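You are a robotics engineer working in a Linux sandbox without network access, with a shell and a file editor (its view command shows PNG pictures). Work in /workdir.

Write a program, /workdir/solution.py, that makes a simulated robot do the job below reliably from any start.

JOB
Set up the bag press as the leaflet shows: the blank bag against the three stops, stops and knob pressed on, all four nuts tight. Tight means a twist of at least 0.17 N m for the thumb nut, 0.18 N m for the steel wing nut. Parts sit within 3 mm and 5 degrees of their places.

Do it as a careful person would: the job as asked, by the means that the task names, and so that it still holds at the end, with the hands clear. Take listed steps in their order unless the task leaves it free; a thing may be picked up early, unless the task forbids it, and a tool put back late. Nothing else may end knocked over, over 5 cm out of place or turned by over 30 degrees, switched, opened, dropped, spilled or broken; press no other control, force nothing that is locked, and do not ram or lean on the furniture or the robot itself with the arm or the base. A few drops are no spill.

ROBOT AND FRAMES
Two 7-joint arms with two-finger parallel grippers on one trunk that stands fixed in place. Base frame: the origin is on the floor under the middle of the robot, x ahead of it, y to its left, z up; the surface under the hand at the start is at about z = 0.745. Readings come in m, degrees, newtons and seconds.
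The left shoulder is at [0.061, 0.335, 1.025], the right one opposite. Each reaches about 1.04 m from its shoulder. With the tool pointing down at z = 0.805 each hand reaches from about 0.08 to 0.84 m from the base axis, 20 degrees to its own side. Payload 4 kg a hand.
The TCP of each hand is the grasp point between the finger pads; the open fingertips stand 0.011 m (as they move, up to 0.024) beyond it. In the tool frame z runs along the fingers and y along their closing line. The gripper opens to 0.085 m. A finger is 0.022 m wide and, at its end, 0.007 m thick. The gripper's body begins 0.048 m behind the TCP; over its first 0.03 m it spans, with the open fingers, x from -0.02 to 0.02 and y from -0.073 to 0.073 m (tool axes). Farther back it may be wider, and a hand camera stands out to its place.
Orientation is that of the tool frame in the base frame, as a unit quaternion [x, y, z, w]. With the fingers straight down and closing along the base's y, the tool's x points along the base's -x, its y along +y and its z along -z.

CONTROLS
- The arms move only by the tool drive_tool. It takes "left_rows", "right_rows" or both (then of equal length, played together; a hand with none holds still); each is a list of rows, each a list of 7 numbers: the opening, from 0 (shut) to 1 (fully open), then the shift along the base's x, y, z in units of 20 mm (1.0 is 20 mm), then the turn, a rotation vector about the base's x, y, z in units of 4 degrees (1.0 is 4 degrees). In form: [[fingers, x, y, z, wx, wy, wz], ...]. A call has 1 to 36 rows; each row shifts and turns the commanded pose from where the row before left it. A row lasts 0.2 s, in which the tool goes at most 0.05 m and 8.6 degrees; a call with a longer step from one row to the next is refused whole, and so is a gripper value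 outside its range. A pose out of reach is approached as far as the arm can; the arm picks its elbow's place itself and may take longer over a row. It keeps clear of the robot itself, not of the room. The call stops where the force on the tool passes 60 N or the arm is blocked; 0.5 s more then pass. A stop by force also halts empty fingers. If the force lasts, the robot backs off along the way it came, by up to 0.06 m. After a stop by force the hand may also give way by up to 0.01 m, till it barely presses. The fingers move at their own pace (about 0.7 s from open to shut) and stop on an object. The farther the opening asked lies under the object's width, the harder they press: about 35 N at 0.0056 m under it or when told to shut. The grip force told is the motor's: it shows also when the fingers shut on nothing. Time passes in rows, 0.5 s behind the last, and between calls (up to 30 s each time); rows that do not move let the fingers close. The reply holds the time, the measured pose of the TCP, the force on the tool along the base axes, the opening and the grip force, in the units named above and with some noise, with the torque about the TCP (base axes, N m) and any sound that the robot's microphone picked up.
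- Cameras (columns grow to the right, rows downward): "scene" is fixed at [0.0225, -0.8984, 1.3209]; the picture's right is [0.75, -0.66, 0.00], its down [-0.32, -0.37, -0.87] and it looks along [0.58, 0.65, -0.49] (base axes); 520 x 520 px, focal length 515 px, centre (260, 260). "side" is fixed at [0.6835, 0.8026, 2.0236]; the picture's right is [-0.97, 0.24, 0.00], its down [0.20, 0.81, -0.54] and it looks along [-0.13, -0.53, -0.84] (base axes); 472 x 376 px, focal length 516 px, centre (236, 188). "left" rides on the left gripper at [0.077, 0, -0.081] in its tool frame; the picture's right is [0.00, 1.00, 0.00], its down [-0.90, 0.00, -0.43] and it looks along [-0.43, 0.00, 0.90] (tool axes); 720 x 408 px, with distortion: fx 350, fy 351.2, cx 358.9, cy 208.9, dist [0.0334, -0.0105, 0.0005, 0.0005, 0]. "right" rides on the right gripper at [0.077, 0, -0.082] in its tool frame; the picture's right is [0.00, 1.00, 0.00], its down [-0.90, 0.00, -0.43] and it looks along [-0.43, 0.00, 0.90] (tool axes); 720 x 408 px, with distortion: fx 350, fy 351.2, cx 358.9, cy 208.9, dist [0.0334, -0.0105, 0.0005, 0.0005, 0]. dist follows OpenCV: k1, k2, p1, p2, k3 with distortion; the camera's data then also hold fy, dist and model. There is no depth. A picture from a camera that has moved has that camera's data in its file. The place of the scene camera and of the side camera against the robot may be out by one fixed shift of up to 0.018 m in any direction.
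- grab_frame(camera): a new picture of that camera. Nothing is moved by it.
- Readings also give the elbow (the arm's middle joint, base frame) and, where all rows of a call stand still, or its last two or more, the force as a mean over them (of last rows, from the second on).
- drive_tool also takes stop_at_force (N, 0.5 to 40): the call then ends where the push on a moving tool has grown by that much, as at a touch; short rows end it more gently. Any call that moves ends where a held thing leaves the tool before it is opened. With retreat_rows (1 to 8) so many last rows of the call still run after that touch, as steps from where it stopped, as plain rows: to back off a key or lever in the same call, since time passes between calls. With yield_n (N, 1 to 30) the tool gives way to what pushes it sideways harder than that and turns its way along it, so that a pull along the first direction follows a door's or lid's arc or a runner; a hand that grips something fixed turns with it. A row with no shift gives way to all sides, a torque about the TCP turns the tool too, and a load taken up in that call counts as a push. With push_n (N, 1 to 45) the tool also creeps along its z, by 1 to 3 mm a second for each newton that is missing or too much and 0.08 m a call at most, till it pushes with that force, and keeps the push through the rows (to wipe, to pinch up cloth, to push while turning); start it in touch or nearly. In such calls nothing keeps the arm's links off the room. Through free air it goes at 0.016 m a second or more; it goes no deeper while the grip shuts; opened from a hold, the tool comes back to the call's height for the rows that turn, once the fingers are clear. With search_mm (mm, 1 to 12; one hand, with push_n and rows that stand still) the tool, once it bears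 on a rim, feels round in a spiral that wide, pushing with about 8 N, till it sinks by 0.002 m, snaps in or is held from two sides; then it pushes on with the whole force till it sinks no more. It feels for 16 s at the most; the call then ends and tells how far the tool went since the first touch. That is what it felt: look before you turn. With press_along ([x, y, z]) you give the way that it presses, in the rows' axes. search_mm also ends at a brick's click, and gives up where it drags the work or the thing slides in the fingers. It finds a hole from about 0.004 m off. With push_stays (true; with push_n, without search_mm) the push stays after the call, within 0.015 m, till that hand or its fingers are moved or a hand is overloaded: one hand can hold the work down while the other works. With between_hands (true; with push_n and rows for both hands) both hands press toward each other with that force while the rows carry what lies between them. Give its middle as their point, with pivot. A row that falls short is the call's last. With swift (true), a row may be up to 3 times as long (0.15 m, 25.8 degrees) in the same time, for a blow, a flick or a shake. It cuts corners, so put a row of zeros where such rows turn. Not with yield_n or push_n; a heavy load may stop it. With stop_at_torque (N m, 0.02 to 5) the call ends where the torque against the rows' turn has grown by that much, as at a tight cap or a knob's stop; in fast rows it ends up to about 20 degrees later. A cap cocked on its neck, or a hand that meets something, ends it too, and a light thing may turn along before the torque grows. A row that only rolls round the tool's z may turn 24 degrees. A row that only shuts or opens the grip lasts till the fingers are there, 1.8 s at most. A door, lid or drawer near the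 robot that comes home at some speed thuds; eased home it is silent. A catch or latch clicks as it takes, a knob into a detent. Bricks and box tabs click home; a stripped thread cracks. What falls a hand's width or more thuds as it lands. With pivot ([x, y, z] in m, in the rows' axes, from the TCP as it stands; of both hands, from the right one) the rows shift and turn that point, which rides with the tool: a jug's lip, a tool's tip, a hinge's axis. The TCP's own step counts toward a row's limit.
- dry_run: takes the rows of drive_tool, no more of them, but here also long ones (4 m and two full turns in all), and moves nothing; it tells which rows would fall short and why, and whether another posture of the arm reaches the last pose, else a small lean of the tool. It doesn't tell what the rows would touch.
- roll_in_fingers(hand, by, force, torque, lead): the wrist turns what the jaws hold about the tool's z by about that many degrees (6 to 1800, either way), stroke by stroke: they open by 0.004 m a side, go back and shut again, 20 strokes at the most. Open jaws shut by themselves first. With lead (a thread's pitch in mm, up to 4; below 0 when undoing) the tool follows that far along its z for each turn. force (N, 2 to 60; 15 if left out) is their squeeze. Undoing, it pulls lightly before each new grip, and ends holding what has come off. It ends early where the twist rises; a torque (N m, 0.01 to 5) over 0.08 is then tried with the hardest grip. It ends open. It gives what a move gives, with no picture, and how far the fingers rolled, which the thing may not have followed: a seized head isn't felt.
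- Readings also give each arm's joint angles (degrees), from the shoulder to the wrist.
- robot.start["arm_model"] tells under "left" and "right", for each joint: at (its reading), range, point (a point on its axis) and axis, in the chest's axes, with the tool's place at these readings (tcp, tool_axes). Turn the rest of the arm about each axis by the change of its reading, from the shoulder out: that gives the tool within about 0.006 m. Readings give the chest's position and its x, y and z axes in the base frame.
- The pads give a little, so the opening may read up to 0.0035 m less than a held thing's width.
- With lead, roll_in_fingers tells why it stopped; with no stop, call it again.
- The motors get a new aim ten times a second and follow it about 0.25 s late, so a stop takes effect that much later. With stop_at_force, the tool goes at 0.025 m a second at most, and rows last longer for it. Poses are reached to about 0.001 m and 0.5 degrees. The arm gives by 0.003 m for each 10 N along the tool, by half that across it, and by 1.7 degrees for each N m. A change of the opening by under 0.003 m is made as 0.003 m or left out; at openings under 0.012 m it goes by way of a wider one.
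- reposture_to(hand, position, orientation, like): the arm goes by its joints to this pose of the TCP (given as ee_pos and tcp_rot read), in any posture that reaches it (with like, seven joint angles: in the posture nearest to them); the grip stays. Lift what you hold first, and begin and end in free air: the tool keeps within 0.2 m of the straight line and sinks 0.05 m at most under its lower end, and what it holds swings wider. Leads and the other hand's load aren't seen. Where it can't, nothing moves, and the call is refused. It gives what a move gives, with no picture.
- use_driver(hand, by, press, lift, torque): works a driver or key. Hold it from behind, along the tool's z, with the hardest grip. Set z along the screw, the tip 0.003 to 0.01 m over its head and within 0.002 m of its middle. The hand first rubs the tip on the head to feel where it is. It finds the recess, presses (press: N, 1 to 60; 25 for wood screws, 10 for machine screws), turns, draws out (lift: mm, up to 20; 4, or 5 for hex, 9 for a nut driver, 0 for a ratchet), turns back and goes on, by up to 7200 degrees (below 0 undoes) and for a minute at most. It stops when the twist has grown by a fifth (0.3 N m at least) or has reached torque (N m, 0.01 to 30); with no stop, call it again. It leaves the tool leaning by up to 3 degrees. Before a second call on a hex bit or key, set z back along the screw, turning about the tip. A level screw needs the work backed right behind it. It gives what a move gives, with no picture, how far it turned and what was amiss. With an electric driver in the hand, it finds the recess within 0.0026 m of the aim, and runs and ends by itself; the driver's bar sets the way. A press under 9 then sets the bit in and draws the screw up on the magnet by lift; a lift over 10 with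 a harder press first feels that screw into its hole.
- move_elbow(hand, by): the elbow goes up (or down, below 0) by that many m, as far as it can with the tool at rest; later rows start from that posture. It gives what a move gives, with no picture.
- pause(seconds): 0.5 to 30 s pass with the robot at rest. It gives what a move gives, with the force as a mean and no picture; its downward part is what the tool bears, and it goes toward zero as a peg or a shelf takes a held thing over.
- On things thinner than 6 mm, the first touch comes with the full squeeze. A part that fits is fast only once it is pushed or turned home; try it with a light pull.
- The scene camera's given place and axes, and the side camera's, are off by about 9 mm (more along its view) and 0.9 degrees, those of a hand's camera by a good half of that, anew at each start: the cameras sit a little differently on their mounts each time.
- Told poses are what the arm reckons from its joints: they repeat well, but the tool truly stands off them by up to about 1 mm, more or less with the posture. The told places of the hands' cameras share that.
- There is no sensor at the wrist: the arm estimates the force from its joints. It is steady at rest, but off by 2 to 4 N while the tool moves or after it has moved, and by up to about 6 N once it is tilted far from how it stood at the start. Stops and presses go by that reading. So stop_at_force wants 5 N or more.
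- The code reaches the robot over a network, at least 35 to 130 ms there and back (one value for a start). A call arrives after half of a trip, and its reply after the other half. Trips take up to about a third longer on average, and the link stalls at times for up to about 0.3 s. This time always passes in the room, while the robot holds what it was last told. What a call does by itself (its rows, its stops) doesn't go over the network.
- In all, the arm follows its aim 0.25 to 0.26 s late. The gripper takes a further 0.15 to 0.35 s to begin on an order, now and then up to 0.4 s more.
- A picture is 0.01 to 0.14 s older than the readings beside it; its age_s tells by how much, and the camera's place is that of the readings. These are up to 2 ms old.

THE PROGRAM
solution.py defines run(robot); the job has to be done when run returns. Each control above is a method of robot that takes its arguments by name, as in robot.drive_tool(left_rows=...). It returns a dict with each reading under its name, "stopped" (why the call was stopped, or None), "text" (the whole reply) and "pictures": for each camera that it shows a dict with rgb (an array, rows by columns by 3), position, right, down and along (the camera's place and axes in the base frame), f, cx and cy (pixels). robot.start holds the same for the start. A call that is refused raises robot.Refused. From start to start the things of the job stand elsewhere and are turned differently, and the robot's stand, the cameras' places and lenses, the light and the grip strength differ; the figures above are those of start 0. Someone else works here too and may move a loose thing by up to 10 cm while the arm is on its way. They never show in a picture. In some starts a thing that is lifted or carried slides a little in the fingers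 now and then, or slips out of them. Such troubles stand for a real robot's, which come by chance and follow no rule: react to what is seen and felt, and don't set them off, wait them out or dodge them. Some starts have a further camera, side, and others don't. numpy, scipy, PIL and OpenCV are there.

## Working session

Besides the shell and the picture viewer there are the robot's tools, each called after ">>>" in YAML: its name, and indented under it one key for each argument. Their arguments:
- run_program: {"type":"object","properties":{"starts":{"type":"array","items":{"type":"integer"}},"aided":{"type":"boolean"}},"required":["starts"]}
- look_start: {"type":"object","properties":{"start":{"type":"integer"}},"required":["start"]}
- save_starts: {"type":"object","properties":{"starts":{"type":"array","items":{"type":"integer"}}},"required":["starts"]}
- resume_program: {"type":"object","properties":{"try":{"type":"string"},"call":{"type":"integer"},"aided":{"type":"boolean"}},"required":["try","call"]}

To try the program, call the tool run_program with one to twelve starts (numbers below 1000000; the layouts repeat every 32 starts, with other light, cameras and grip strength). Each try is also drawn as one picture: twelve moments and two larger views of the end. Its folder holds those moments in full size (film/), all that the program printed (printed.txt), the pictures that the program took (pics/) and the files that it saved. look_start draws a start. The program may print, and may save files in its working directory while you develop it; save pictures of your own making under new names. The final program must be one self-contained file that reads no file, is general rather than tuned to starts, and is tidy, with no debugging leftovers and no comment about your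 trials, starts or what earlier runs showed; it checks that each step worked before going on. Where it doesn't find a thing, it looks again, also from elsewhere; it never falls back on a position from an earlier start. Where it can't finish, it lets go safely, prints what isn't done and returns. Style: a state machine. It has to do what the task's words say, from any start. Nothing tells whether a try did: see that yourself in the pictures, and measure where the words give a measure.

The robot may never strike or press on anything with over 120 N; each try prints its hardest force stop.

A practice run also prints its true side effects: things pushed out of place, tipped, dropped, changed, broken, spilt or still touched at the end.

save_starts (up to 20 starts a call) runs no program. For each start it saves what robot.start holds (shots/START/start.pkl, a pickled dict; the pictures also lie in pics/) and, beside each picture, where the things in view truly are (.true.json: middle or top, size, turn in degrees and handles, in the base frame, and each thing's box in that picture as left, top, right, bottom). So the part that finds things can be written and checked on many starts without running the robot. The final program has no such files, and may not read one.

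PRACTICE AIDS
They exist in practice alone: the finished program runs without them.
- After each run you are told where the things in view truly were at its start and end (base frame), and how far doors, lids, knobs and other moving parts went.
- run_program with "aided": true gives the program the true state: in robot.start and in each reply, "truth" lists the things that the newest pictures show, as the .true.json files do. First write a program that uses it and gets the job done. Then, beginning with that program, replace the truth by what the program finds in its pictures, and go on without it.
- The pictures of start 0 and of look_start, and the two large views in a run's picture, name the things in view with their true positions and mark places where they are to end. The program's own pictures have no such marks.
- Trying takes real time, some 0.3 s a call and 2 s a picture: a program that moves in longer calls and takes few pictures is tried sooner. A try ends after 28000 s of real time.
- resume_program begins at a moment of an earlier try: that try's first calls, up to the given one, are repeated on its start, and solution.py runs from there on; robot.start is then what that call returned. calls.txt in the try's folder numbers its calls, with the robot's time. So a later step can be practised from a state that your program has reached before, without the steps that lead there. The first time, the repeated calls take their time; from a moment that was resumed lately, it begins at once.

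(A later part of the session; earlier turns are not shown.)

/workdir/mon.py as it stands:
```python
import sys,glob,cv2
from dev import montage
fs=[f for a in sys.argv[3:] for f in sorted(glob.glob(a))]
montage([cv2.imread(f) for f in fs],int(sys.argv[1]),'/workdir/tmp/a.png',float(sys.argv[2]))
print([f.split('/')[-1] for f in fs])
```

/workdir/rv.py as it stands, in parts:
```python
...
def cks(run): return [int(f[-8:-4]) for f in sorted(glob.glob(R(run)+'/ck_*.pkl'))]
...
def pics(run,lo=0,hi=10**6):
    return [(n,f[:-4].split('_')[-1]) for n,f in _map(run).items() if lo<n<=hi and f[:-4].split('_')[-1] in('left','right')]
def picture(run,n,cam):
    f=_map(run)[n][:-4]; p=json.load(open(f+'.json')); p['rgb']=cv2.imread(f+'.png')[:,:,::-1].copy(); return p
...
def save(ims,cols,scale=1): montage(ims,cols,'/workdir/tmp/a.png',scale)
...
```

```bash
cd /workdir; cat src/a_geom.py
```

```text
"""Sets up the bag press as its leaflet shows.

The program is a state machine.  Every state does one thing, checks the outcome
in the hand cameras' pictures or by touch, and names the state that follows.
Lengths are in metres and angles in degrees, unless a name says otherwise.
"""
import copy
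import dataclasses
import functools
import itertools
import time

import cv2
import numpy as np
from scipy import fft, sparse
from scipy.sparse.csgraph import connected_components, dijkstra
from scipy.sparse.linalg import spsolve
from scipy.spatial import ConvexHull
from scipy.spatial.distance import cdist
from scipy.spatial.transform import Rotation

MM = 1e-3
X, Y, Z = np.eye(3)
MAT_THICKNESS, PLATE_THICKNESS = 9 * MM, 18 * MM
BENCH_LEVEL = 0.745
MAT_LEVEL = BENCH_LEVEL + MAT_THICKNESS
PLATE_LEVEL = MAT_LEVEL + PLATE_THICKNESS


# ---------------------------------------------------------------- poses

def unit(v):
    return v / np.maximum(np.linalg.norm(v, axis=-1, keepdims=True), 1e-12)


def turn(axis, degrees):
    return Rotation.from_rotvec(np.radians(degrees) * np.asarray(axis, float)).as_matrix()


def rotation_vector(matrix):
    return Rotation.from_matrix(matrix).as_rotvec(degrees=True)


def wrap(degrees, period=360.0):
    return (degrees + period / 2) % period - period / 2


def heading(v):
    return float(np.degrees(np.arctan2(v[1], v[0])))


def angle_between(a, b):
    return float(np.degrees(np.arccos(np.clip(unit(a) @ unit(b), -1, 1))))


def ramp(value, low, high):
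    return np.clip((value - low) / (high - low), 0, 1)


class Pose:
    """A rigid motion; `a @ b` chains two of them and `a(points)` maps points."""

    def __init__(self, p=(0, 0, 0), R=np.eye(3)):
        self.p, self.R = np.array(p, float), np.array(R, float)

    def __matmul__(self, other):
        return Pose(self(other.p), self.R @ other.R)

    def __call__(self, points):
        return np.asarray(points, float) @ self.R.T + self.p

    @property
    def inv(self):
        return Pose(-self.p @ self.R, self.R.T)

    @property
    def yaw(self):
        return heading(self.R[:, 0])

    @property
    def tilt(self):
        return angle_between(self.R[:, 2], Z)

    def shifted(self, by):
        return Pose(self.p + by, self.R)

    def raised(self, by):
        return self.shifted(by * Z)

    def turned(self, R, about):
        return Pose(about + R @ (self.p - about), R @ self.R)


def placed(x=0.0, y=0.0, z=0.0, yaw=0.0):
    return Pose((x, y, z), turn(Z, yaw))


# ---------------------------------------------------------------- shapes

def box(x0, x1, y0, y1, z0, z1):
    return np.array(list(itertools.product((x0, x1), (y0, y1), (z0, z1))), float)


def lathe(profile, at=(0, 0), sides=24, axes=(0, 1, 2)):
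    """Corners of a turned body; the profile lists (radius, height)."""
    a = (np.arange(sides) + 0.5) * 2 * np.pi / sides
    points = np.zeros((len(profile) * sides, 3))
    points[:, axes] = np.vstack([np.c_[at[0] + r * np.cos(a), at[1] + r * np.sin(a), np.full(sides, h)]
                                 for r, h in profile])
    return points


def slab(outline, y0, y1):
    """Corners of a plate whose outline is drawn in x and z."""
    return np.array([(x, y, z) for x, z in outline for y in (y0, y1)], float)


def disc(centre, normal, radius):
    return np.array(centre, float) * MM, np.array(normal, float), radius * MM


class Shape:
    """A union of convex pieces (corners in mm) whose edges are rounded by the fillet, with round marks on its faces."""

    def __init__(self, pieces, marks=(), step=1.5, fillet=0.0):
        self.pieces = [np.asarray(p) * MM for p in pieces]
        self.marks, self.fillet = marks, fillet * MM
        self.corners = np.vstack(self.pieces)
        self.centre = (self.corners.min(0) + self.corners.max(0)) / 2
        self.radius = np.linalg.norm(self.corners - self.centre, axis=1).max()
        self.boxes = np.array([np.c_[p.min(0), p.max(0)].ravel() for p in self.pieces])
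        hulls = [ConvexHull(p) for p in self.pieces]
        self.planes = [np.unique(h.equations.round(7), axis=0) for h in hulls]
        rows = [row for h in hulls for row in self._creases(h, step * MM)]
        rows = np.array(rows)
        rows = rows[self._is_crease(rows[:, :3], rows[:, 3:6], rows[:, 6:9])]
        rings = [row for mark in marks for row in self._ring(*mark)]
        self.is_mark = np.arange(len(rows) + len(rings)) >= len(rows)
        rows = np.vstack([rows] + rings)
        self.points, self.tangents, self.n1, self.n2 = (rows[:, i:i + 3] for i in (0, 3, 6, 9))
        self.weights = rows[:, 12] / (step * MM)
        self.smooth = ((self.n1 * self.n2).sum(1) > np.cos(np.radians(35))) & ~self.is_mark

    @staticmethod
    def _creases(hull, step):
        for i, (face, neighbours) in enumerate(zip(hull.simplices, hull.neighbors)):
            for k, j in enumerate(neighbours):
                n1, n2 = hull.equations[i, :3], hull.equations[j, :3]
                if j > i and n1 @ n2 < 0.9999:
                    a, b = hull.points[np.delete(face, k)]
                    length = np.linalg.norm(b - a)
                    count = max(1, round(length / step))
                    for s in (np.arange(count) + 0.5) / count:
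                        yield np.r_[a + s * (b - a), (b - a) / length, n1, n2, length / count]

    def _is_crease(self, points, tangents, normals):
        """Drops edges that are buried, or are mere seams between two pieces."""
        across = np.cross(tangents, normals)
        filled = np.zeros(len(points))
        for a in np.radians(np.arange(7.5, 360, 15)):
            filled += self.contains(points + 0.1 * MM * (np.cos(a) * normals + np.sin(a) * across))
        owners = sum((points @ p[:, :3].T + p[:, 3]).max(1) < 0.02 * MM for p in self.planes)
        return (owners == 1) | ((filled != 12) & (filled != 24))

    @staticmethod
    def _ring(centre, normal, radius):
        u = unit(np.cross(normal, (0.6, 0.7, 0.4)))
        v = np.cross(normal, u)
        for a in np.arange(16) * np.pi / 8:
            out = np.cos(a) * u + np.sin(a) * v
            yield np.r_[centre + radius * out, np.cross(normal, out), normal, normal, 1.5 * MM]

    def gaps(self, points):
        """About how far the points lie outside; below zero inside."""
        return np.min([(points @ p[:, :3].T + p[:, 3]).max(1) for p in self.planes], 0)

    def contains(self, points, margin=0.0):
        return self.gaps(points) < margin

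    def hides(self, points, eye, margin=-0.05 * MM):
        """Which of the points this shape hides from the eye (both in its own frame)."""
        hidden = np.zeros(len(points), bool)
        for p in self.planes:
            here = points @ p[:, :3].T + p[:, 3] - margin
            rate = p[:, :3] @ eye + p[:, 3] - margin - here
            t = -here / np.where(np.abs(rate) < 1e-12, 1e-12, rate)
            enter = np.where(rate < 0, t, 0).max(1)
            leave = np.where(rate >= 0, t, 1).min(1)
            hidden |= np.maximum(enter, 0) < np.minimum(leave, 1)
        return hidden

    def visible(self, eye):
        """The edge points that show as edges from the eye: their indices, and where on the fillet they show."""
        sight = unit(eye - self.points)
        a, b = (sight * self.n1).sum(1), (sight * self.n2).sum(1)
        shown = np.flatnonzero(np.where(self.smooth, a * b < 0, np.maximum(a, b) > np.where(self.is_mark, 0.3, 0.02)))
        shown = shown[~self.hides(self.points[shown], eye)]
        n1, n2, a, b = self.n1[shown], self.n2[shown], a[shown, None], b[shown, None]
        outward = unit(np.where(a * b < 0, np.abs(b) * n1 + np.abs(a) * n2, n1 + n2))
        return shown, self.points[shown] + self.fillet * (outward - (n1 + n2) / (1 + (n1 * n2).sum(1, keepdims=True)))


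# ---------------------------------------------------------------- pictures

EDGE_CONTRAST = 0.06


def slope_field(image, covered):
    """Edge strength from 0 to 1, with twice the edge's direction as its phase."""
    image = np.log(image.astype(np.float32) + 20)
    square = -((cv2.Sobel(image, -1, 0, 1, scale=0.25) + 1j * cv2.Sobel(image, -1, 1, 0, scale=0.25)) ** 2).mean(2)
    return square / (np.abs(square) + (2 * EDGE_CONTRAST) ** 2) * cv2.erode(covered.astype(np.float32), np.ones((3, 3)))


class View:
    """A picture with its camera; `mount` corrects the camera's told place and `grey` its colour cast."""

    def __init__(self, picture, mount=Pose(), grey=np.ones(3)):
        axes = np.array([picture["right"], picture["down"], picture["along"]], float).T
        self.told = Pose(picture["position"], Rotation.from_matrix(axes).as_matrix())
        self.pose = self.told @ mount
        self.rgb = np.ascontiguousarray(picture["rgb"])
        self.focal = np.array([picture["f"], picture.get("fy", picture["f"])])
        self.middle = np.array([picture["cx"], picture["cy"]])
        self.dist = np.array(picture.get("dist", np.zeros(5)), float)
        self.size = np.array(self.rgb.shape[1::-1])
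        self.smooth = cv2.GaussianBlur(self.rgb.astype(np.float32), (0, 0), 0.7)
        self.grey = grey
        self.blockers, self.surfaces, self.tones = [], [], {}
        self.slopes = functools.cache(self._slopes)

    def _slopes(self):
        field = slope_field(self.smooth, np.ones(self.rgb.shape[:2]))
        return np.dstack([field.real, field.imag]).astype(np.float32)

    def project(self, points):
        local = (np.asarray(points, float) - self.pose.p) @ self.pose.R
        depth = np.maximum(local[..., 2], 1e-3)
        x, y = np.clip(local[..., 0] / depth, -2, 2), np.clip(local[..., 1] / depth, -2, 2)
        k1, k2, p1, p2, _ = self.dist
        r2 = np.minimum(x * x + y * y, 3)
        gain = 1 + k1 * r2 + k2 * r2 * r2
        return np.stack([x * gain + 2 * p1 * x * y + p2 * (r2 + 2 * x * x),
                         y * gain + 2 * p2 * x * y + p1 * (r2 + 2 * y * y)], -1) * self.focal + self.middle

    def normalised(self, pixels):
        K = np.array([[self.focal[0], 0, self.middle[0]], [0, self.focal[1], self.middle[1]], [0, 0, 1]])
        return cv2.undistortPoints(np.array(pixels, float).reshape(-1, 1, 2), K, self.dist).reshape(-1, 2)

    def on_level(self, pixels, z):
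        n = self.normalised(pixels)
        rays = np.c_[n, np.ones(len(n))] @ self.pose.R.T
        return self.pose.p + rays * ((z - self.pose.p[2]) / np.minimum(rays[:, 2], -1e-3))[:, None]

    def within(self, pixels, border=3):
        return ((pixels > border) & (pixels < self.size - 1 - border)).all(-1)

    def among(self, things):
        """The same view, knowing that these things may stand in the way."""
        view = copy.copy(self)
        view.blockers = self.blockers + [(thing.shape, thing.pose, -0.3 * MM) for thing in things]
        view.__dict__.pop("open_area", None)
        return view

    def hidden(self, points):
        hidden = np.zeros(len(points), bool)
        sight = unit(points - self.pose.p)
        for shape, pose, margin in self.blockers:
            offset = pose(shape.centre) - self.pose.p
            near = np.flatnonzero(offset @ offset - (sight @ offset) ** 2 < (shape.radius + MM) ** 2)
            if len(near):
                back = pose.inv
                hidden[near] |= shape.hides(back(points[near]), back(self.pose.p), margin)
        return hidden

    def sees(self, points, border=3):
        """Which points lie in the picture and behind none of the known things in the way."""
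        return self.within(self.project(points), border) & ~self.hidden(points)

    def coarse_points(self, z):
        """Where the rays through every fourth pixel meet this level."""
        grid = np.stack(np.meshgrid(*(np.arange(1.5, n, 4) for n in self.size)), -1)
        return self.on_level(grid.reshape(-1, 2), z), grid.shape[:2]

    def open_area(self):
        """The pixels in which no known thing covers the bench."""
        points, shape = self.coarse_points(BENCH_LEVEL + 0.01)
        covered = cv2.dilate(self.hidden(points).reshape(shape).astype(np.uint8), np.ones((3, 3), np.uint8))
        return 1 - cv2.resize(covered, tuple(self.size), interpolation=cv2.INTER_NEAREST)

    def sample(self, pixels, image=None):
        pixels = pixels.astype(np.float32)
        return cv2.remap(self.smooth if image is None else image, pixels[..., 0], pixels[..., 1],
                         cv2.INTER_LINEAR, borderMode=cv2.BORDER_REPLICATE)

    def surroundings(self):
        """The colour of the bare surface round each pixel: a median over the surface that the pixel shows."""
        small = cv2.resize(self.rgb, tuple(self.size // 4), interpolation=cv2.INTER_AREA)
        surface = np.zeros(small.shape[:2], int)
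        for number, thing in enumerate(self.surfaces, 1):
            points = thing.pose.inv(self.coarse_points(thing.pose.p[2] - 0.1 * MM)[0])
            surface[thing.shape.contains(points).reshape(surface.shape)] = number
        neutral = (np.indices(surface.shape).sum(0) % 2 * 255).astype(np.uint8)[..., None]
        around = small.copy()
        for number in np.unique(surface):
            counted = (surface == number) & (self.open_area[::4, ::4] > 0)
            around[surface == number] = cv2.medianBlur(np.where(counted[..., None], small, neutral), 31)[surface == number]
        return cv2.resize(around, tuple(self.size), interpolation=cv2.INTER_NEAREST)

    def likeness(self, tone):
        """How much each pixel looks like this colour, from 0 to 255; near full brightness all colours pale."""
        if not self.tones:
            r, g, b = (self.smooth / self.grey + 6).astype(np.float32).transpose(2, 0, 1)
            top, low = np.maximum(np.maximum(r, g), b), np.minimum(np.minimum(r, g), b)
            around = (self.surroundings() / self.grey + 6).astype(np.float32)
            lift = top / around.max(2)
            plain = ramp(low / top, 0.74, 0.86)
            paler = ramp(low / top - around.min(2) / around.max(2), 0.08, 0.18)
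            cooler = ramp(b / r * around[..., 0] / around[..., 2], 1.035, 1.09)
            neutral = np.maximum(paler, cooler)
            white = plain * np.maximum(ramp(lift, 1.15, 1.35), neutral * ramp(lift, 0.75, 1))
            shade = (r + g + b) / around.sum(2)
            black = ramp(low / top, 0.62, 0.76) * np.maximum(ramp(shade, 0.75, 0.55), neutral * ramp(shade, 1, 0.85))
            rg, gb, rb = np.array([r - g, g - b, r - b]) / top * (1 + 0.7 * ramp(top, 220, 255))
            tones = dict(
                yellow=ramp(np.minimum(rb, gb), 0.3, 0.42),
                orange=ramp(rb, 0.58, 0.7) * ramp(rg, 0.2, 0.3) * ramp(gb, 0.1, 0.2),
                red=ramp(rg, 0.27, 0.38) * ramp(gb, 0.2, 0.1),
                green=ramp(-rg, 0.08, 0.18),
                blue=ramp(-rb, 0.16, 0.3) * ramp(-gb, 0.02, 0.1),
                wood=ramp(rb, 0.12, 0.24) * ramp(rg, 0.02, 0.08),
                steel=np.maximum(np.maximum(white, plain * neutral), 0.5 * black), black=black, white=white, plain=plain)
            self.tones.update({name: (255 * share).astype(np.uint8) for name, share in tones.items()})
        return self.tones[tone]

    def silhouette(self, shape, pose, origin, size):
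        mask = np.zeros((size, size), np.float32)
        for piece in shape.pieces:
            pixels = np.round((self.project(pose(piece)) - origin) * 8).astype(np.int32)
            cv2.fillConvexPoly(mask, cv2.convexHull(pixels), 1, cv2.LINE_8, 3)
        return mask


# ---------------------------------------------------------------- fitting shapes to edges

def shown_edges(view, shape, pose):
    """The shape's visible edge points: indices, places, pixels and normals in the picture."""
    index, points = shape.visible(pose.inv(view.pose.p))
    seen = view.sees(pose(points))
    index, points = index[seen], pose(points[seen])
    pixels = view.project(points)
    along = unit(view.project(points + 0.1 * MM * shape.tangents[index] @ pose.R.T) - pixels)
    return index, points, pixels, along[:, ::-1] * (1, -1)


def edge_offsets(view, pixels, normals, reach):
    """Looks across each expected edge: how far off the real one lies, and its contrast."""
    steps = np.arange(-reach - 1.5, reach + 1.6, 0.5)
    line = pixels[:, None] + steps[:, None] * normals[:, None]
    along = (normals[:, ::-1] * (1, -1))[:, None]
    profile = sum(view.sample(line + k * along) for k in (-1, 0, 1)) / 3
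    slope = np.linalg.norm(profile[:, 2:] - profile[:, :-2], axis=2) / np.sqrt(3)
    slope /= profile.mean((1, 2))[:, None] + 20
    steps = steps[2:-2]
    before, mid, after = slope[:, :-2], slope[:, 1:-1], slope[:, 2:]
    merit = mid / (mid + EDGE_CONTRAST) * np.exp(-0.5 * (steps / reach) ** 2) * ((mid >= before) & (mid > after))
    row, best = np.arange(len(mid)), merit.argmax(1)
    before, mid, after = before[row, best], mid[row, best], after[row, best]
    fine = 0.25 * (after - before) / np.maximum(2 * mid - before - after, 1e-6)
    return steps[best] + np.clip(fine, -0.25, 0.25), mid * (merit[row, best] > 0)


def edge_support(views, shape, pose):
    """How much of the shape's edges the pictures bear out, and how much of them they should show."""
    good = total = 0.0
    for view in views:
        index, _, pixels, normals = shown_edges(view, shape, pose)
        if len(index):
            offset, contrast = edge_offsets(view, pixels, normals, 2)
            merit = contrast ** 2 / (contrast ** 2 + (0.5 * EDGE_CONTRAST) ** 2) * np.exp(-0.5 * (offset / 0.8) ** 2)
            good += merit @ shape.weights[index]
            total += shape.weights[index].sum()
    return good, total


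def edge_score(views, shape, pose):
    good, total = edge_support(views, shape, pose)
    return good / (total + 3)


def fit(views, shape, pose, slack, reaches=(6, 4, 3, 2, 2), axes=np.eye(3), anchor=None):
    """Moves the shape onto the edges in the pictures.

    `slack` tells how far it may stray from the anchor: mm along the three axes, degrees about them.
    """
    anchor = anchor or pose
    stiffness = 1 / (np.array(slack, float) * np.r_[[MM] * 3, [np.pi / 180] * 3]) ** 2
    for reach in reaches:
        centre = pose(shape.centre)
        rates, offsets, weights = [], [], []
        for view in views:
            index, points, pixels, normals = shown_edges(view, shape, pose)
            if len(index):
                offset, contrast = edge_offsets(view, pixels, normals, reach)
                rate = np.stack([((view.project(points + 1e-5 * a) - pixels) * normals).sum(1) for a in np.eye(3)], 1) / 1e-5
                rates.append(np.c_[rate @ axes, np.cross(points - centre, rate) @ axes])
                offsets.append(offset)
                weights.append(shape.weights[index] * contrast ** 2 / (contrast ** 2 + EDGE_CONTRAST ** 2))
        if not rates:
            break
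        J, offset, weight = np.vstack(rates), np.concatenate(offsets), np.concatenate(weights)
        strayed = np.r_[(centre - anchor(shape.centre)) @ axes, np.radians(rotation_vector(pose.R @ anchor.R.T)) @ axes]
        step = np.zeros(6)
        for scale in reach * np.array([0.7, 0.4, 0.25, 0.25]):
            w = weight / (1 + ((offset - J @ step) / scale) ** 2) ** 2
            step = np.linalg.solve(J.T @ (J * w[:, None]) + np.diag(stiffness), J.T @ (w * offset) - stiffness * strayed)
        pose = pose.turned(Rotation.from_rotvec(axes @ step[3:]).as_matrix(), centre).shifted(axes @ step[:3])
    return pose
```

```bash
cd /workdir; ./py mon.py 2 1.4 runs/038_start280/v129* runs/038_start280/v130* runs/038_start280/v137* runs/038_start280/v138*; grep -n "inspect wing nut #10\|TROUBLE\|search_nearby\|hunch" runs/038_start280/log.txt | tail -40 | cut -c1-220
```

```text
['v129_slip_scene.jpg', 'v130_slip_right.jpg', 'v137_giveup_scene.jpg', 'v138_giveup_right.jpg']
1073:follow_hunch wing nut #1355 t2675 v137 left
1074:   hunch [0.328 0.156 0.753] None
1076:follow_hunch wing nut #1359 t2679 v137 left
1077:   hunch [0.328 0.288 0.753] None
1079:follow_hunch wing nut #1363 t2685 v137 left
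1080:   hunch [0.328 0.263 0.753] None
1082:follow_hunch wing nut #1367 t2688 v137 left
1083:   hunch [0.427 -0.189 0.78] None
1085:follow_hunch wing nut #1372 t2699 v137 right
1086:   hunch [0.551 -0.16 0.783] None
1088:follow_hunch wing nut #1376 t2711 v137 right
1089:   hunch [0.551 -0.115 0.783] None
1091:follow_hunch wing nut #1380 t2717 v137 right
1092:   hunch [0.328 0.242 0.753] None
1094:follow_hunch wing nut #1385 t2727 v137 left
1095:   hunch [0.718 -0.468 0.762] None
1097:follow_hunch wing nut #1390 t2738 v137 right
1098:   hunch [0.926 0.338 0.753] None
1100:follow_hunch wing nut #1395 t2748 v137 left
1101:   hunch [0.328 0.018 0.753] None
1103:follow_hunch wing nut #1399 t2755 v137 left
1104:   hunch [0.556 -0.084 0.783] None
1106:follow_hunch wing nut #1404 t2770 v137 right
1107:   hunch [0.601 -0.024 0.78] None
1109:follow_hunch wing nut #1408 t2782 v137 right
1110:   hunch [0.599 -0.277 0.762] None
1112:follow_hunch wing nut #1412 t2785 v137 right
1113:   hunch [0.328 -0.381 0.753] None
1115:follow_hunch wing nut #1416 t2790 v137 right
1116:   hunch [0.493 -0.022 0.78] None
1118:follow_hunch wing nut #1420 t2795 v137 right
1119:   hunch [0.491 -0.277 0.762] None
1121:follow_hunch wing nut #1424 t2799 v137 right
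1122:   hunch [0.328 -0.516 0.753] None
1124:follow_hunch wing nut #1428 t2803 v137 right
1125:   hunch [0.49 -0.232 0.78] None
1127:follow_hunch wing nut #1432 t2810 v137 right
1128:   hunch [0.599 -0.232 0.78] None
1130:follow_hunch wing nut #1436 t2814 v137 right
1131:   hunch [0.92 -0.597 0.762] None
```

View /workdir/tmp/a.png

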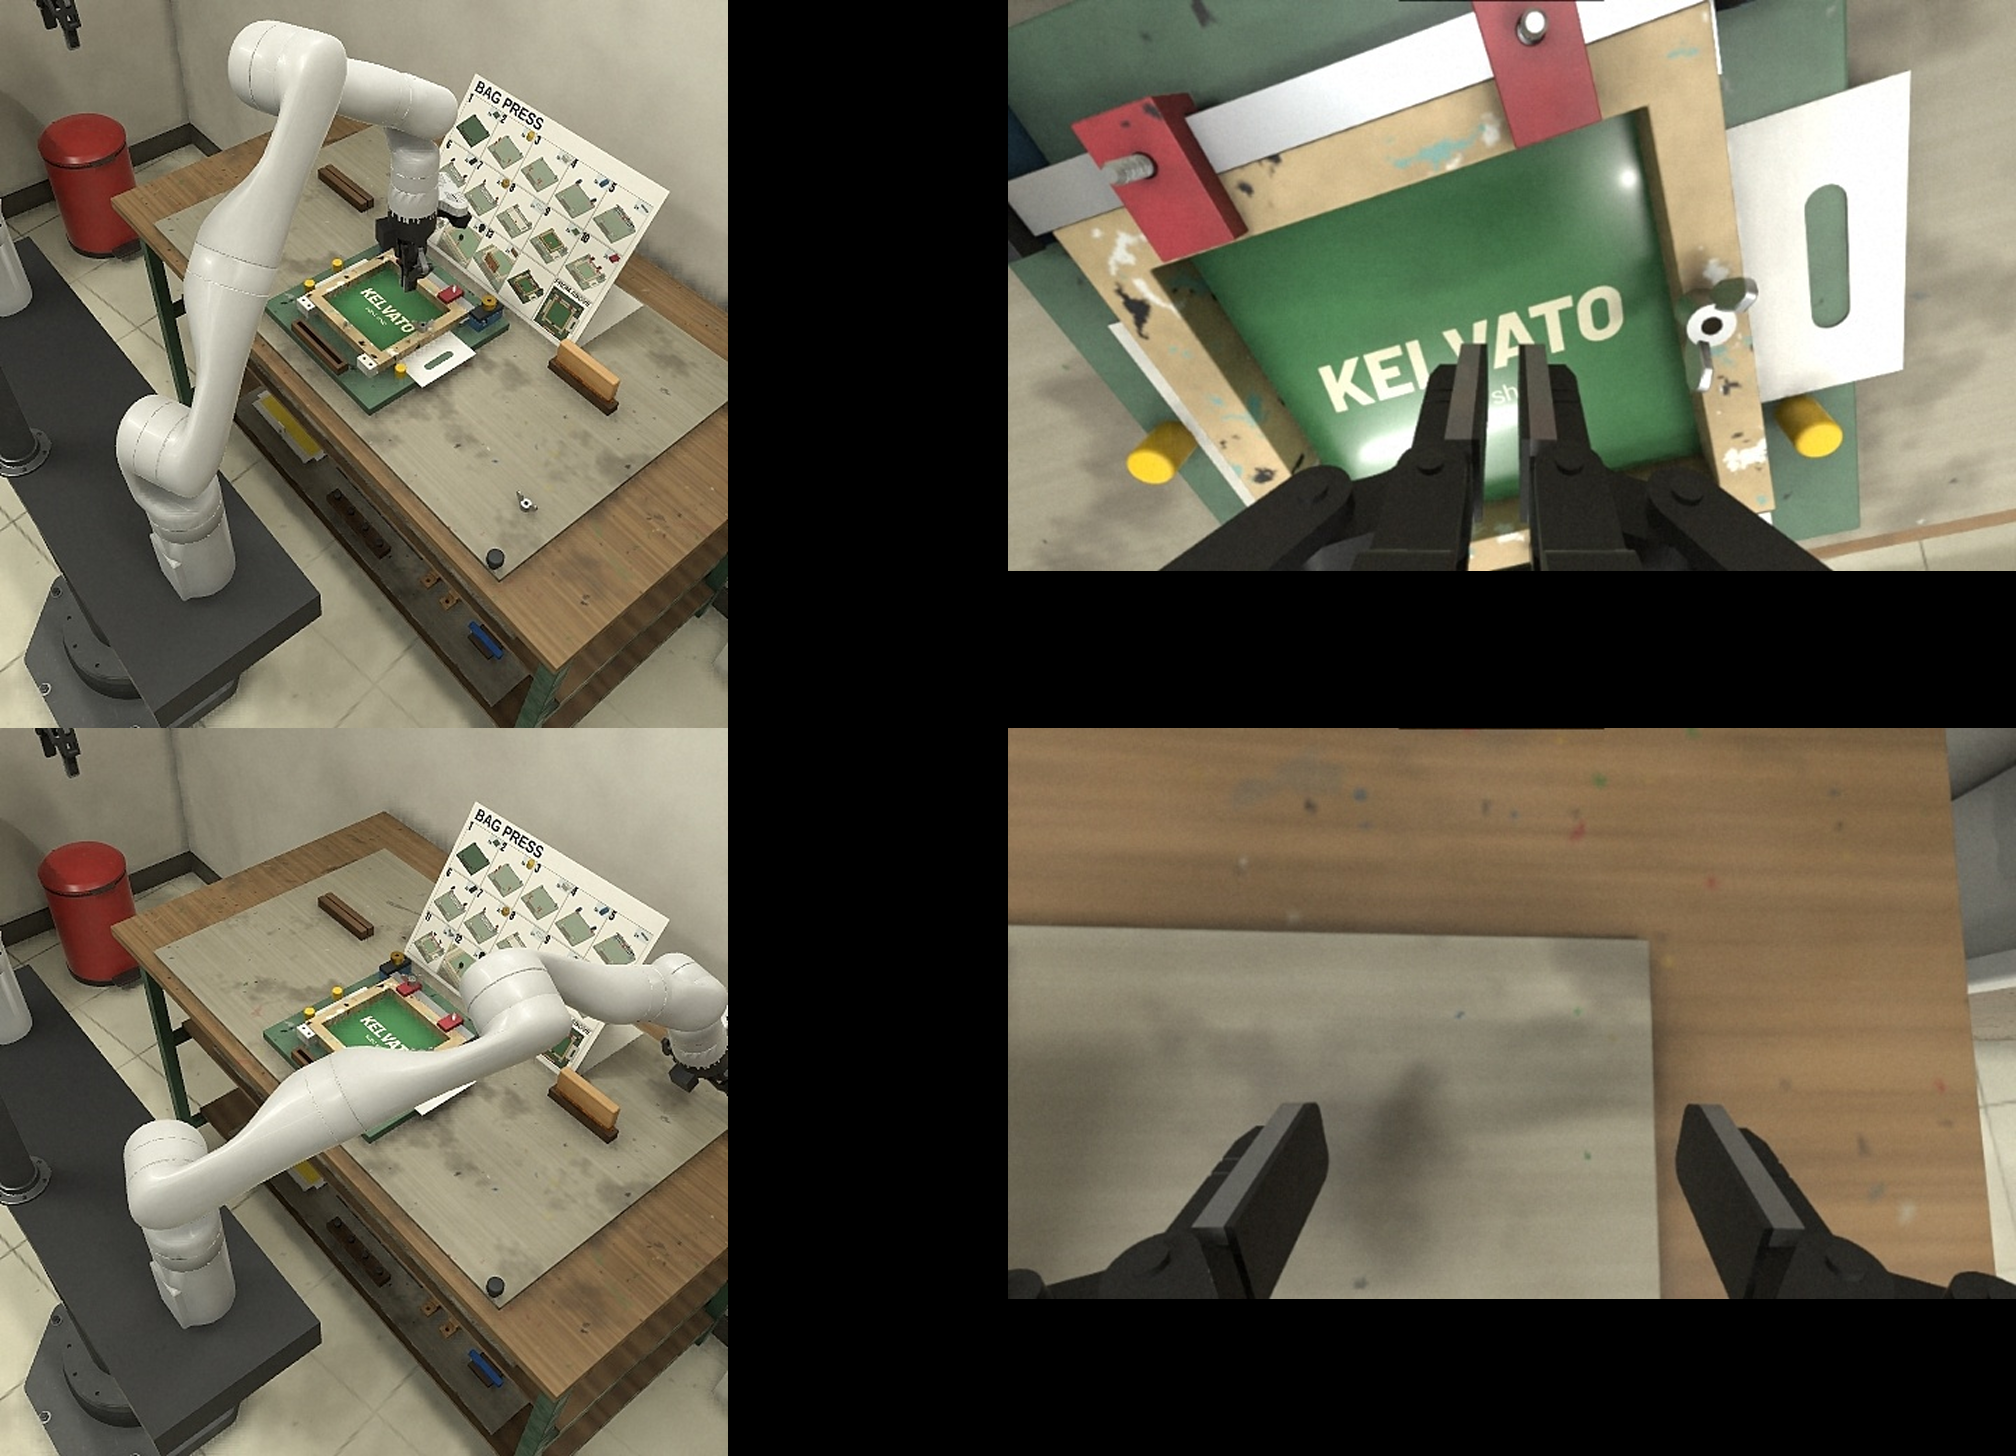

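```bash
cd /workdir; sed -n '/inspect wing nut #10/,/^search wing nut #1166/p' runs/038_start280/log.txt | grep -v "^      " | cut -c1-330 | head -40; cat > tmp/t1.py <<'E'
from rv import *
run='038_start280'
print(cks(run)[-40:])
P=pics(run,1015,1060); print(P)
save([picture(run,*p)['rgb'][:,:,::-1].copy() for p in P[:12]],3,0.9)
E
./py tmp/t1.py
```

```text
inspect wing nut #1021 t1960 v136 right
   inspect wing nut False
   TROUBLE it is not where it was seen
recover wing nut #1025 t1968 v137 right
choose wing nut #1025 t1968 v137 right
search_nearby wing nut #1025 t1968 v137 right
   plate [0.545 -0.13 0.772] -90.2 hunches ()
choose wing nut #1025 t1968 v137 right
search wing nut #1025 t1968 v137 right
   plate [0.545 -0.13 0.772] -90.2 hunches ((0.514 white [-144.5 145.1]) (0.304 white [-50.1 -210.0]) (0.242 white [143.5 144.8]) (0.181 white [-110.1 -205.8]) (0.123 white [-236.1 -204.8]) (0.268 white [-17.1 -208.4]) (0.039 white [44.4 -209.7]) (-0.04 white [-168.6 -209.0]) (-0.222 white [460.5 383.1]) (0.093 white [369.9 156.
choose wing nut #1055 t2026 v137 right
follow_hunch wing nut #1055 t2026 v137 right
   hunch [0.691 0.014 0.78] None
choose wing nut #1060 t2063 v137 left
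follow_hunch wing nut #1060 t2063 v137 left
   hunch [0.335 -0.079 0.753] None
choose wing nut #1065 t2075 v137 right
follow_hunch wing nut #1065 t2075 v137 right
   hunch [0.337 -0.112 0.753] None
choose wing nut #1069 t2082 v137 right
follow_hunch wing nut #1069 t2082 v137 right
   hunch [0.689 -0.274 0.78] None
choose wing nut #1073 t2091 v137 right
follow_hunch wing nut #1073 t2091 v137 right
   hunch [0.34 -0.019 0.753] None
choose wing nut #1077 t2098 v137 right
follow_hunch wing nut #1077 t2098 v137 right
   hunch [0.421 -0.187 0.78] None
choose wing nut #1081 t2105 v137 right
follow_hunch wing nut #1081 t2105 v137 right
   hunch [0.341 0.107 0.753] None
choose wing nut #1086 t2115 v137 left
follow_hunch wing nut #1086 t2115 v137 left
   hunch [0.7 -0.501 0.762] None
choose wing nut #1091 t2125 v137 right
follow_hunch wing nut #1091 t2125 v137 right
   hunch [0.335 -0.174 0.753] None
choose wing nut #1095 t2131 v137 right
follow_hunch wing nut #1095 t2131 v137 right
   hunch [0.466 -0.184 0.803] None
[1286, 1290, 1294, 1298, 1302, 1338, 1342, 1346, 1351, 1355, 1359, 1363, 1367, 1372, 1376, 1380, 1385, 1390, 1395, 1399, 1404, 1408, 1412, 1416, 1420, 1424, 1428, 1432, 1436, 1440, 1442, 1452, 1454, 1459, 1462, 1466, 1476, 1479, 1485, 1489]
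[(1019, 'right'), (1021, 'right'), (1023, 'right'), (1025, 'right'), (1028, 'left'), (1030, 'left'), (1032, 'left'), (1034, 'left'), (1036, 'left'), (1038, 'left'), (1040, 'left'), (1043, 'right'), (1045, 'right'), (1047, 'right'), (1049, 'right'), (1051, 'right'), (1053, 'right'), (1055, 'right'), (1058, 'left'), (1060, 'left')]
```

View /workdir/tmp/a.png

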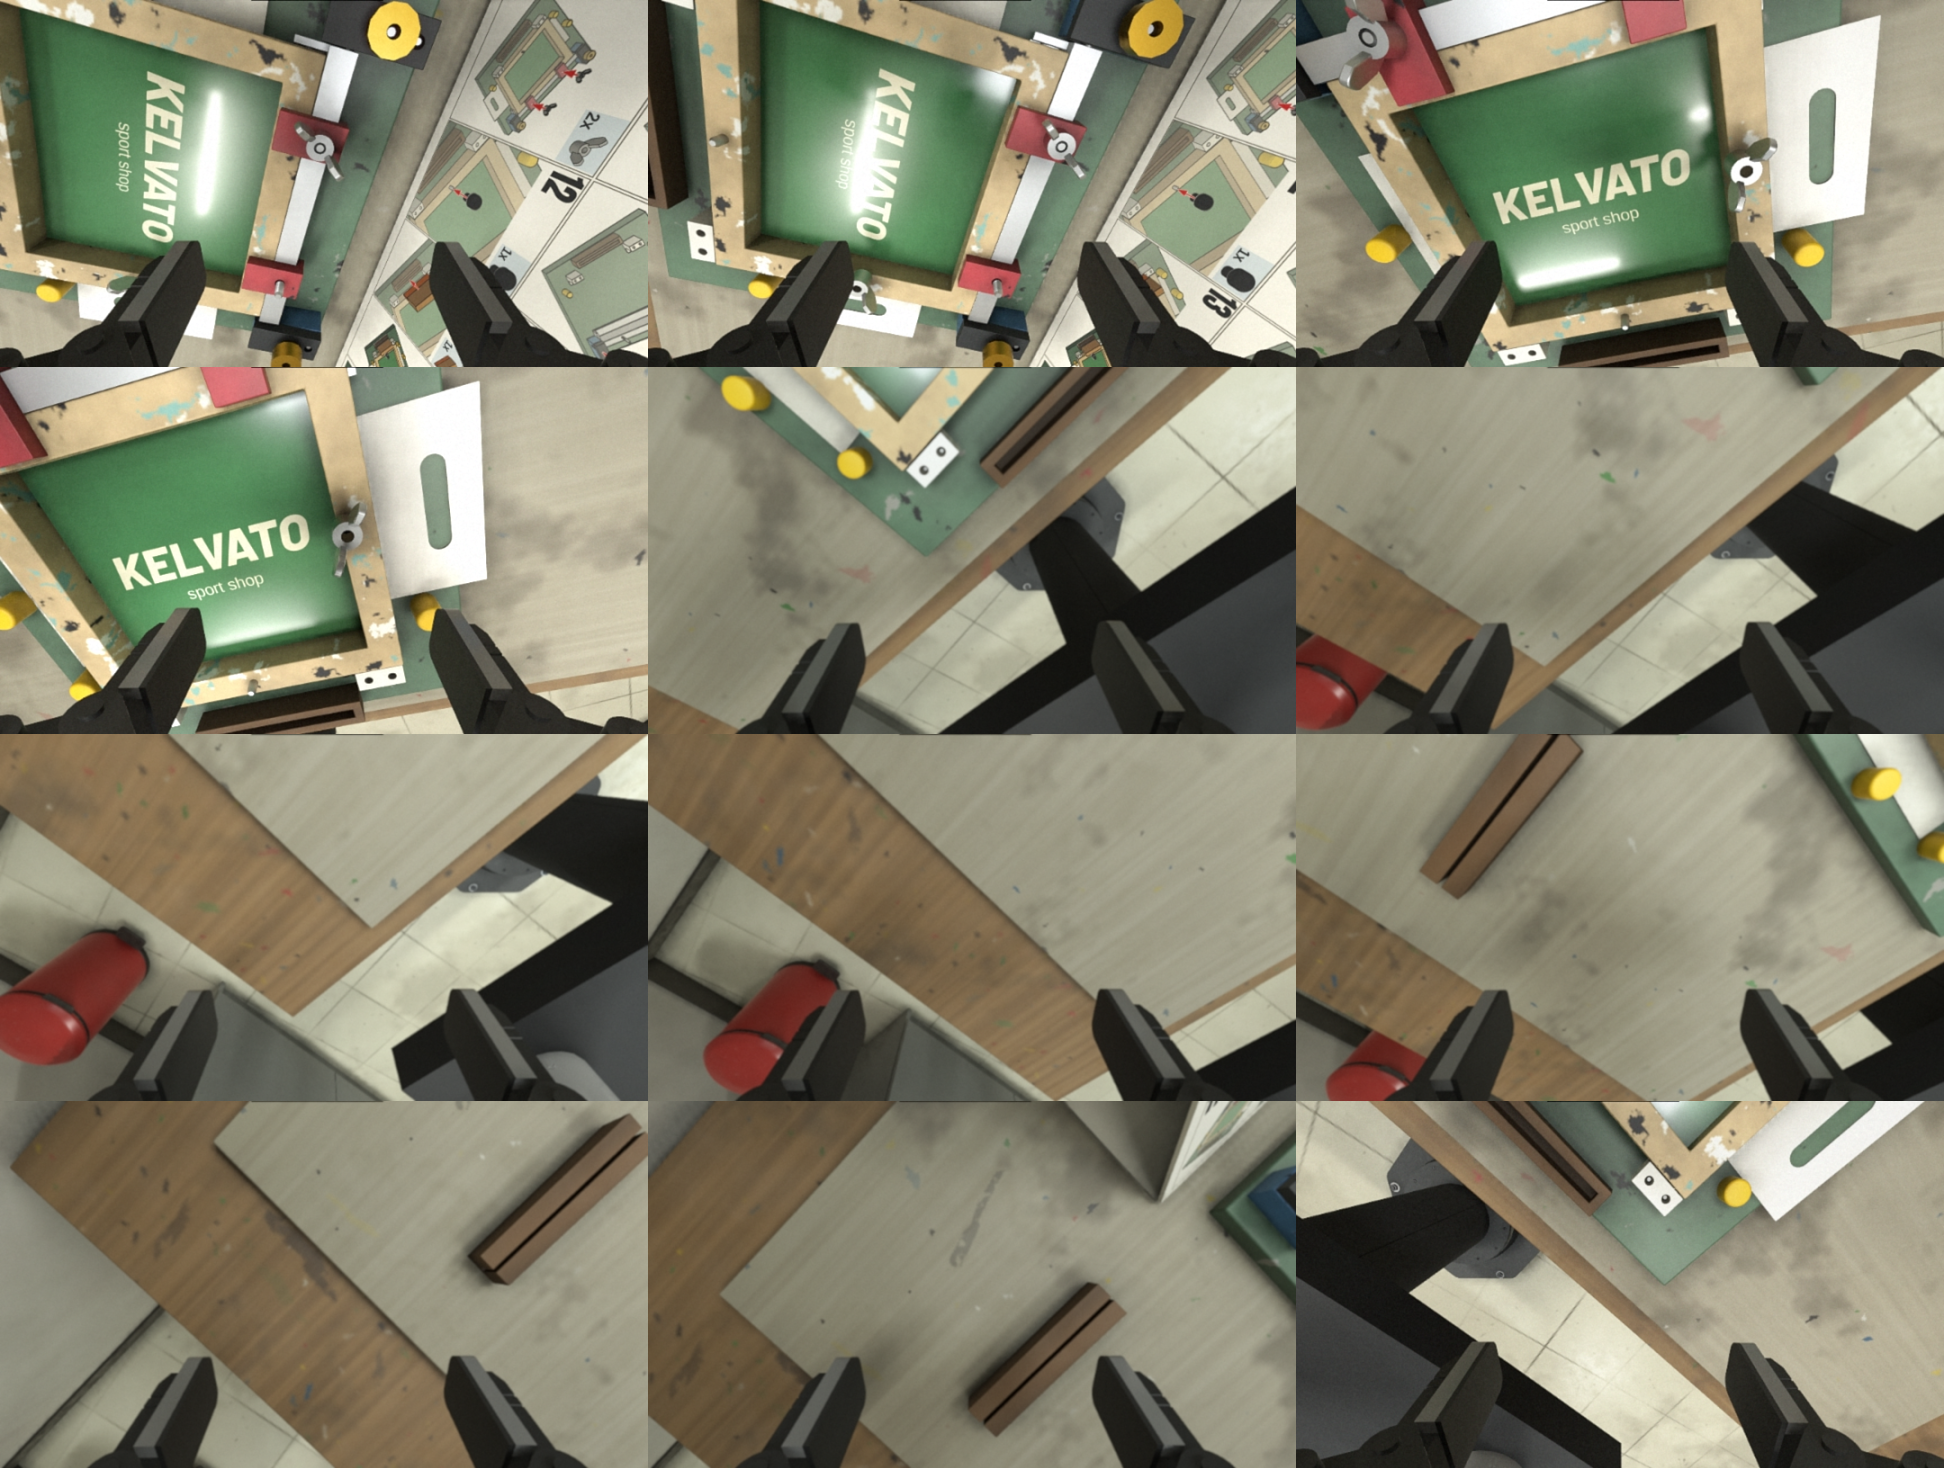

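```bash
cd /workdir; grep -n "SLIP\|GIVEUP" runs/038_start282/log.txt; ls runs/038_start282 | grep -i "slip\|giveup" | tr '\n' ' '; grep -n "class Chart" -A22 src/*.py; cat > tmp/t1.py <<'E'
from rv import *
run='038_start282'
P=pics(run,1035,1046)+pics(run,1470,1500); print(P)
save([picture(run,*p)['rgb'][:,:,::-1].copy() for p in P[:15]],3,0.9)
E
./py tmp/t1.py
```

```text
39:   SLIP stop [-12.9 -82.4 68.3]
140:   SLIP rest [244.8 12.3 55.3]
168:   SLIP rest [83.8 -153.3 67.2]
233:   SLIP hinge block [259.3 88.5 57.4]
273:   SLIP hinge block [256.6 86.3 54.5]
323:   SLIP keeper [116.6 109.1 98.7]
424:   SLIP thumb nut [-70.5 62.4 102.8]
512:   SLIP thumb nut [119.1 120.6 78.4]
675:   SLIP wing nut [-54.7 50.4 90.9]
1136:   GIVEUP wing nut
1146:   SLIP knob [22.8 -126.6 86.2]
1512:   GIVEUP knob
v003_slip_scene.jpg v004_slip_right.jpg v023_slip_scene.jpg v024_slip_right.jpg v032_slip_scene.jpg v033_slip_right.jpg v043_slip_scene.jpg v044_slip_right.jpg v055_slip_scene.jpg v056_slip_right.jpg v069_slip_scene.jpg v070_slip_right.jpg v088_slip_scene.jpg v089_slip_left.jpg v100_slip_scene.jpg v101_slip_right.jpg v133_slip_scene.jpg v134_slip_right.jpg v146_giveup_scene.jpg v147_giveup_right.jpg v150_slip_scene.jpg v151_slip_right.jpg v153_giveup_scene.jpg v154_giveup_right.jpg src/d_calib.py:5:class Chart:
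src/d_calib.py-6-    """A level patch of the room, seen from straight above: rows run along x, columns along y."""
src/d_calib.py-7-
src/d_calib.py-8-    def __init__(self, low, high, z, cell):
src/d_calib.py-9-        self.low, self.high, self.z, self.cell = np.array(low[:2], float), np.array(high[:2], float), z, cell
src/d_calib.py-10-        self.shape = tuple(np.ceil((self.high - self.low) / cell).astype(int))
src/d_calib.py-11-
src/d_calib.py-12-    def points(self, cells):
src/d_calib.py-13-        """From (column, row) to the room."""
src/d_calib.py-14-        cells = np.asarray(cells, float)
src/d_calib.py-15-        return np.concatenate([self.low + cells[..., ::-1] * self.cell, np.full(cells.shape[:-1] + (1,), self.z)], -1)
src/d_calib.py-16-
src/d_calib.py-17-    @functools.cached_property
src/d_calib.py-18-    def grid(self):
src/d_calib.py-19-        return self.points(np.stack(np.meshgrid(np.arange(self.shape[1]), np.arange(self.shape[0])), -1))
src/d_calib.py-20-
src/d_calib.py-21-    def pixels(self, view):
src/d_calib.py-22-        """Each cell's place in the picture, and whether the picture shows it."""
src/d_calib.py-23-        coarse = view.project(self.points(np.stack(np.meshgrid(*(np.arange(0, n + 8, 8) for n in self.shape[::-1])), -1)))
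src/d_calib.py-24-        columns, rows = np.meshgrid(*(np.arange(n, dtype=np.float32) / 8 for n in self.shape[::-1]))
src/d_calib.py-25-        pixels = cv2.remap(coarse.astype(np.float32), columns, rows, cv2.INTER_LINEAR)
src/d_calib.py-26-        return pixels, (view.sample(pixels, view.open_area) > 0) & view.within(pixels)
src/d_calib.py-27-
[(1037, 'left'), (1039, 'left'), (1042, 'right'), (1044, 'right'), (1471, 'right'), (1473, 'right'), (1481, 'right'), (1483, 'right'), (1485, 'right'), (1487, 'right'), (1489, 'right'), (1491, 'right'), (1493, 'right'), (1495, 'right'), (1497, 'right'), (1499, 'right')]
```

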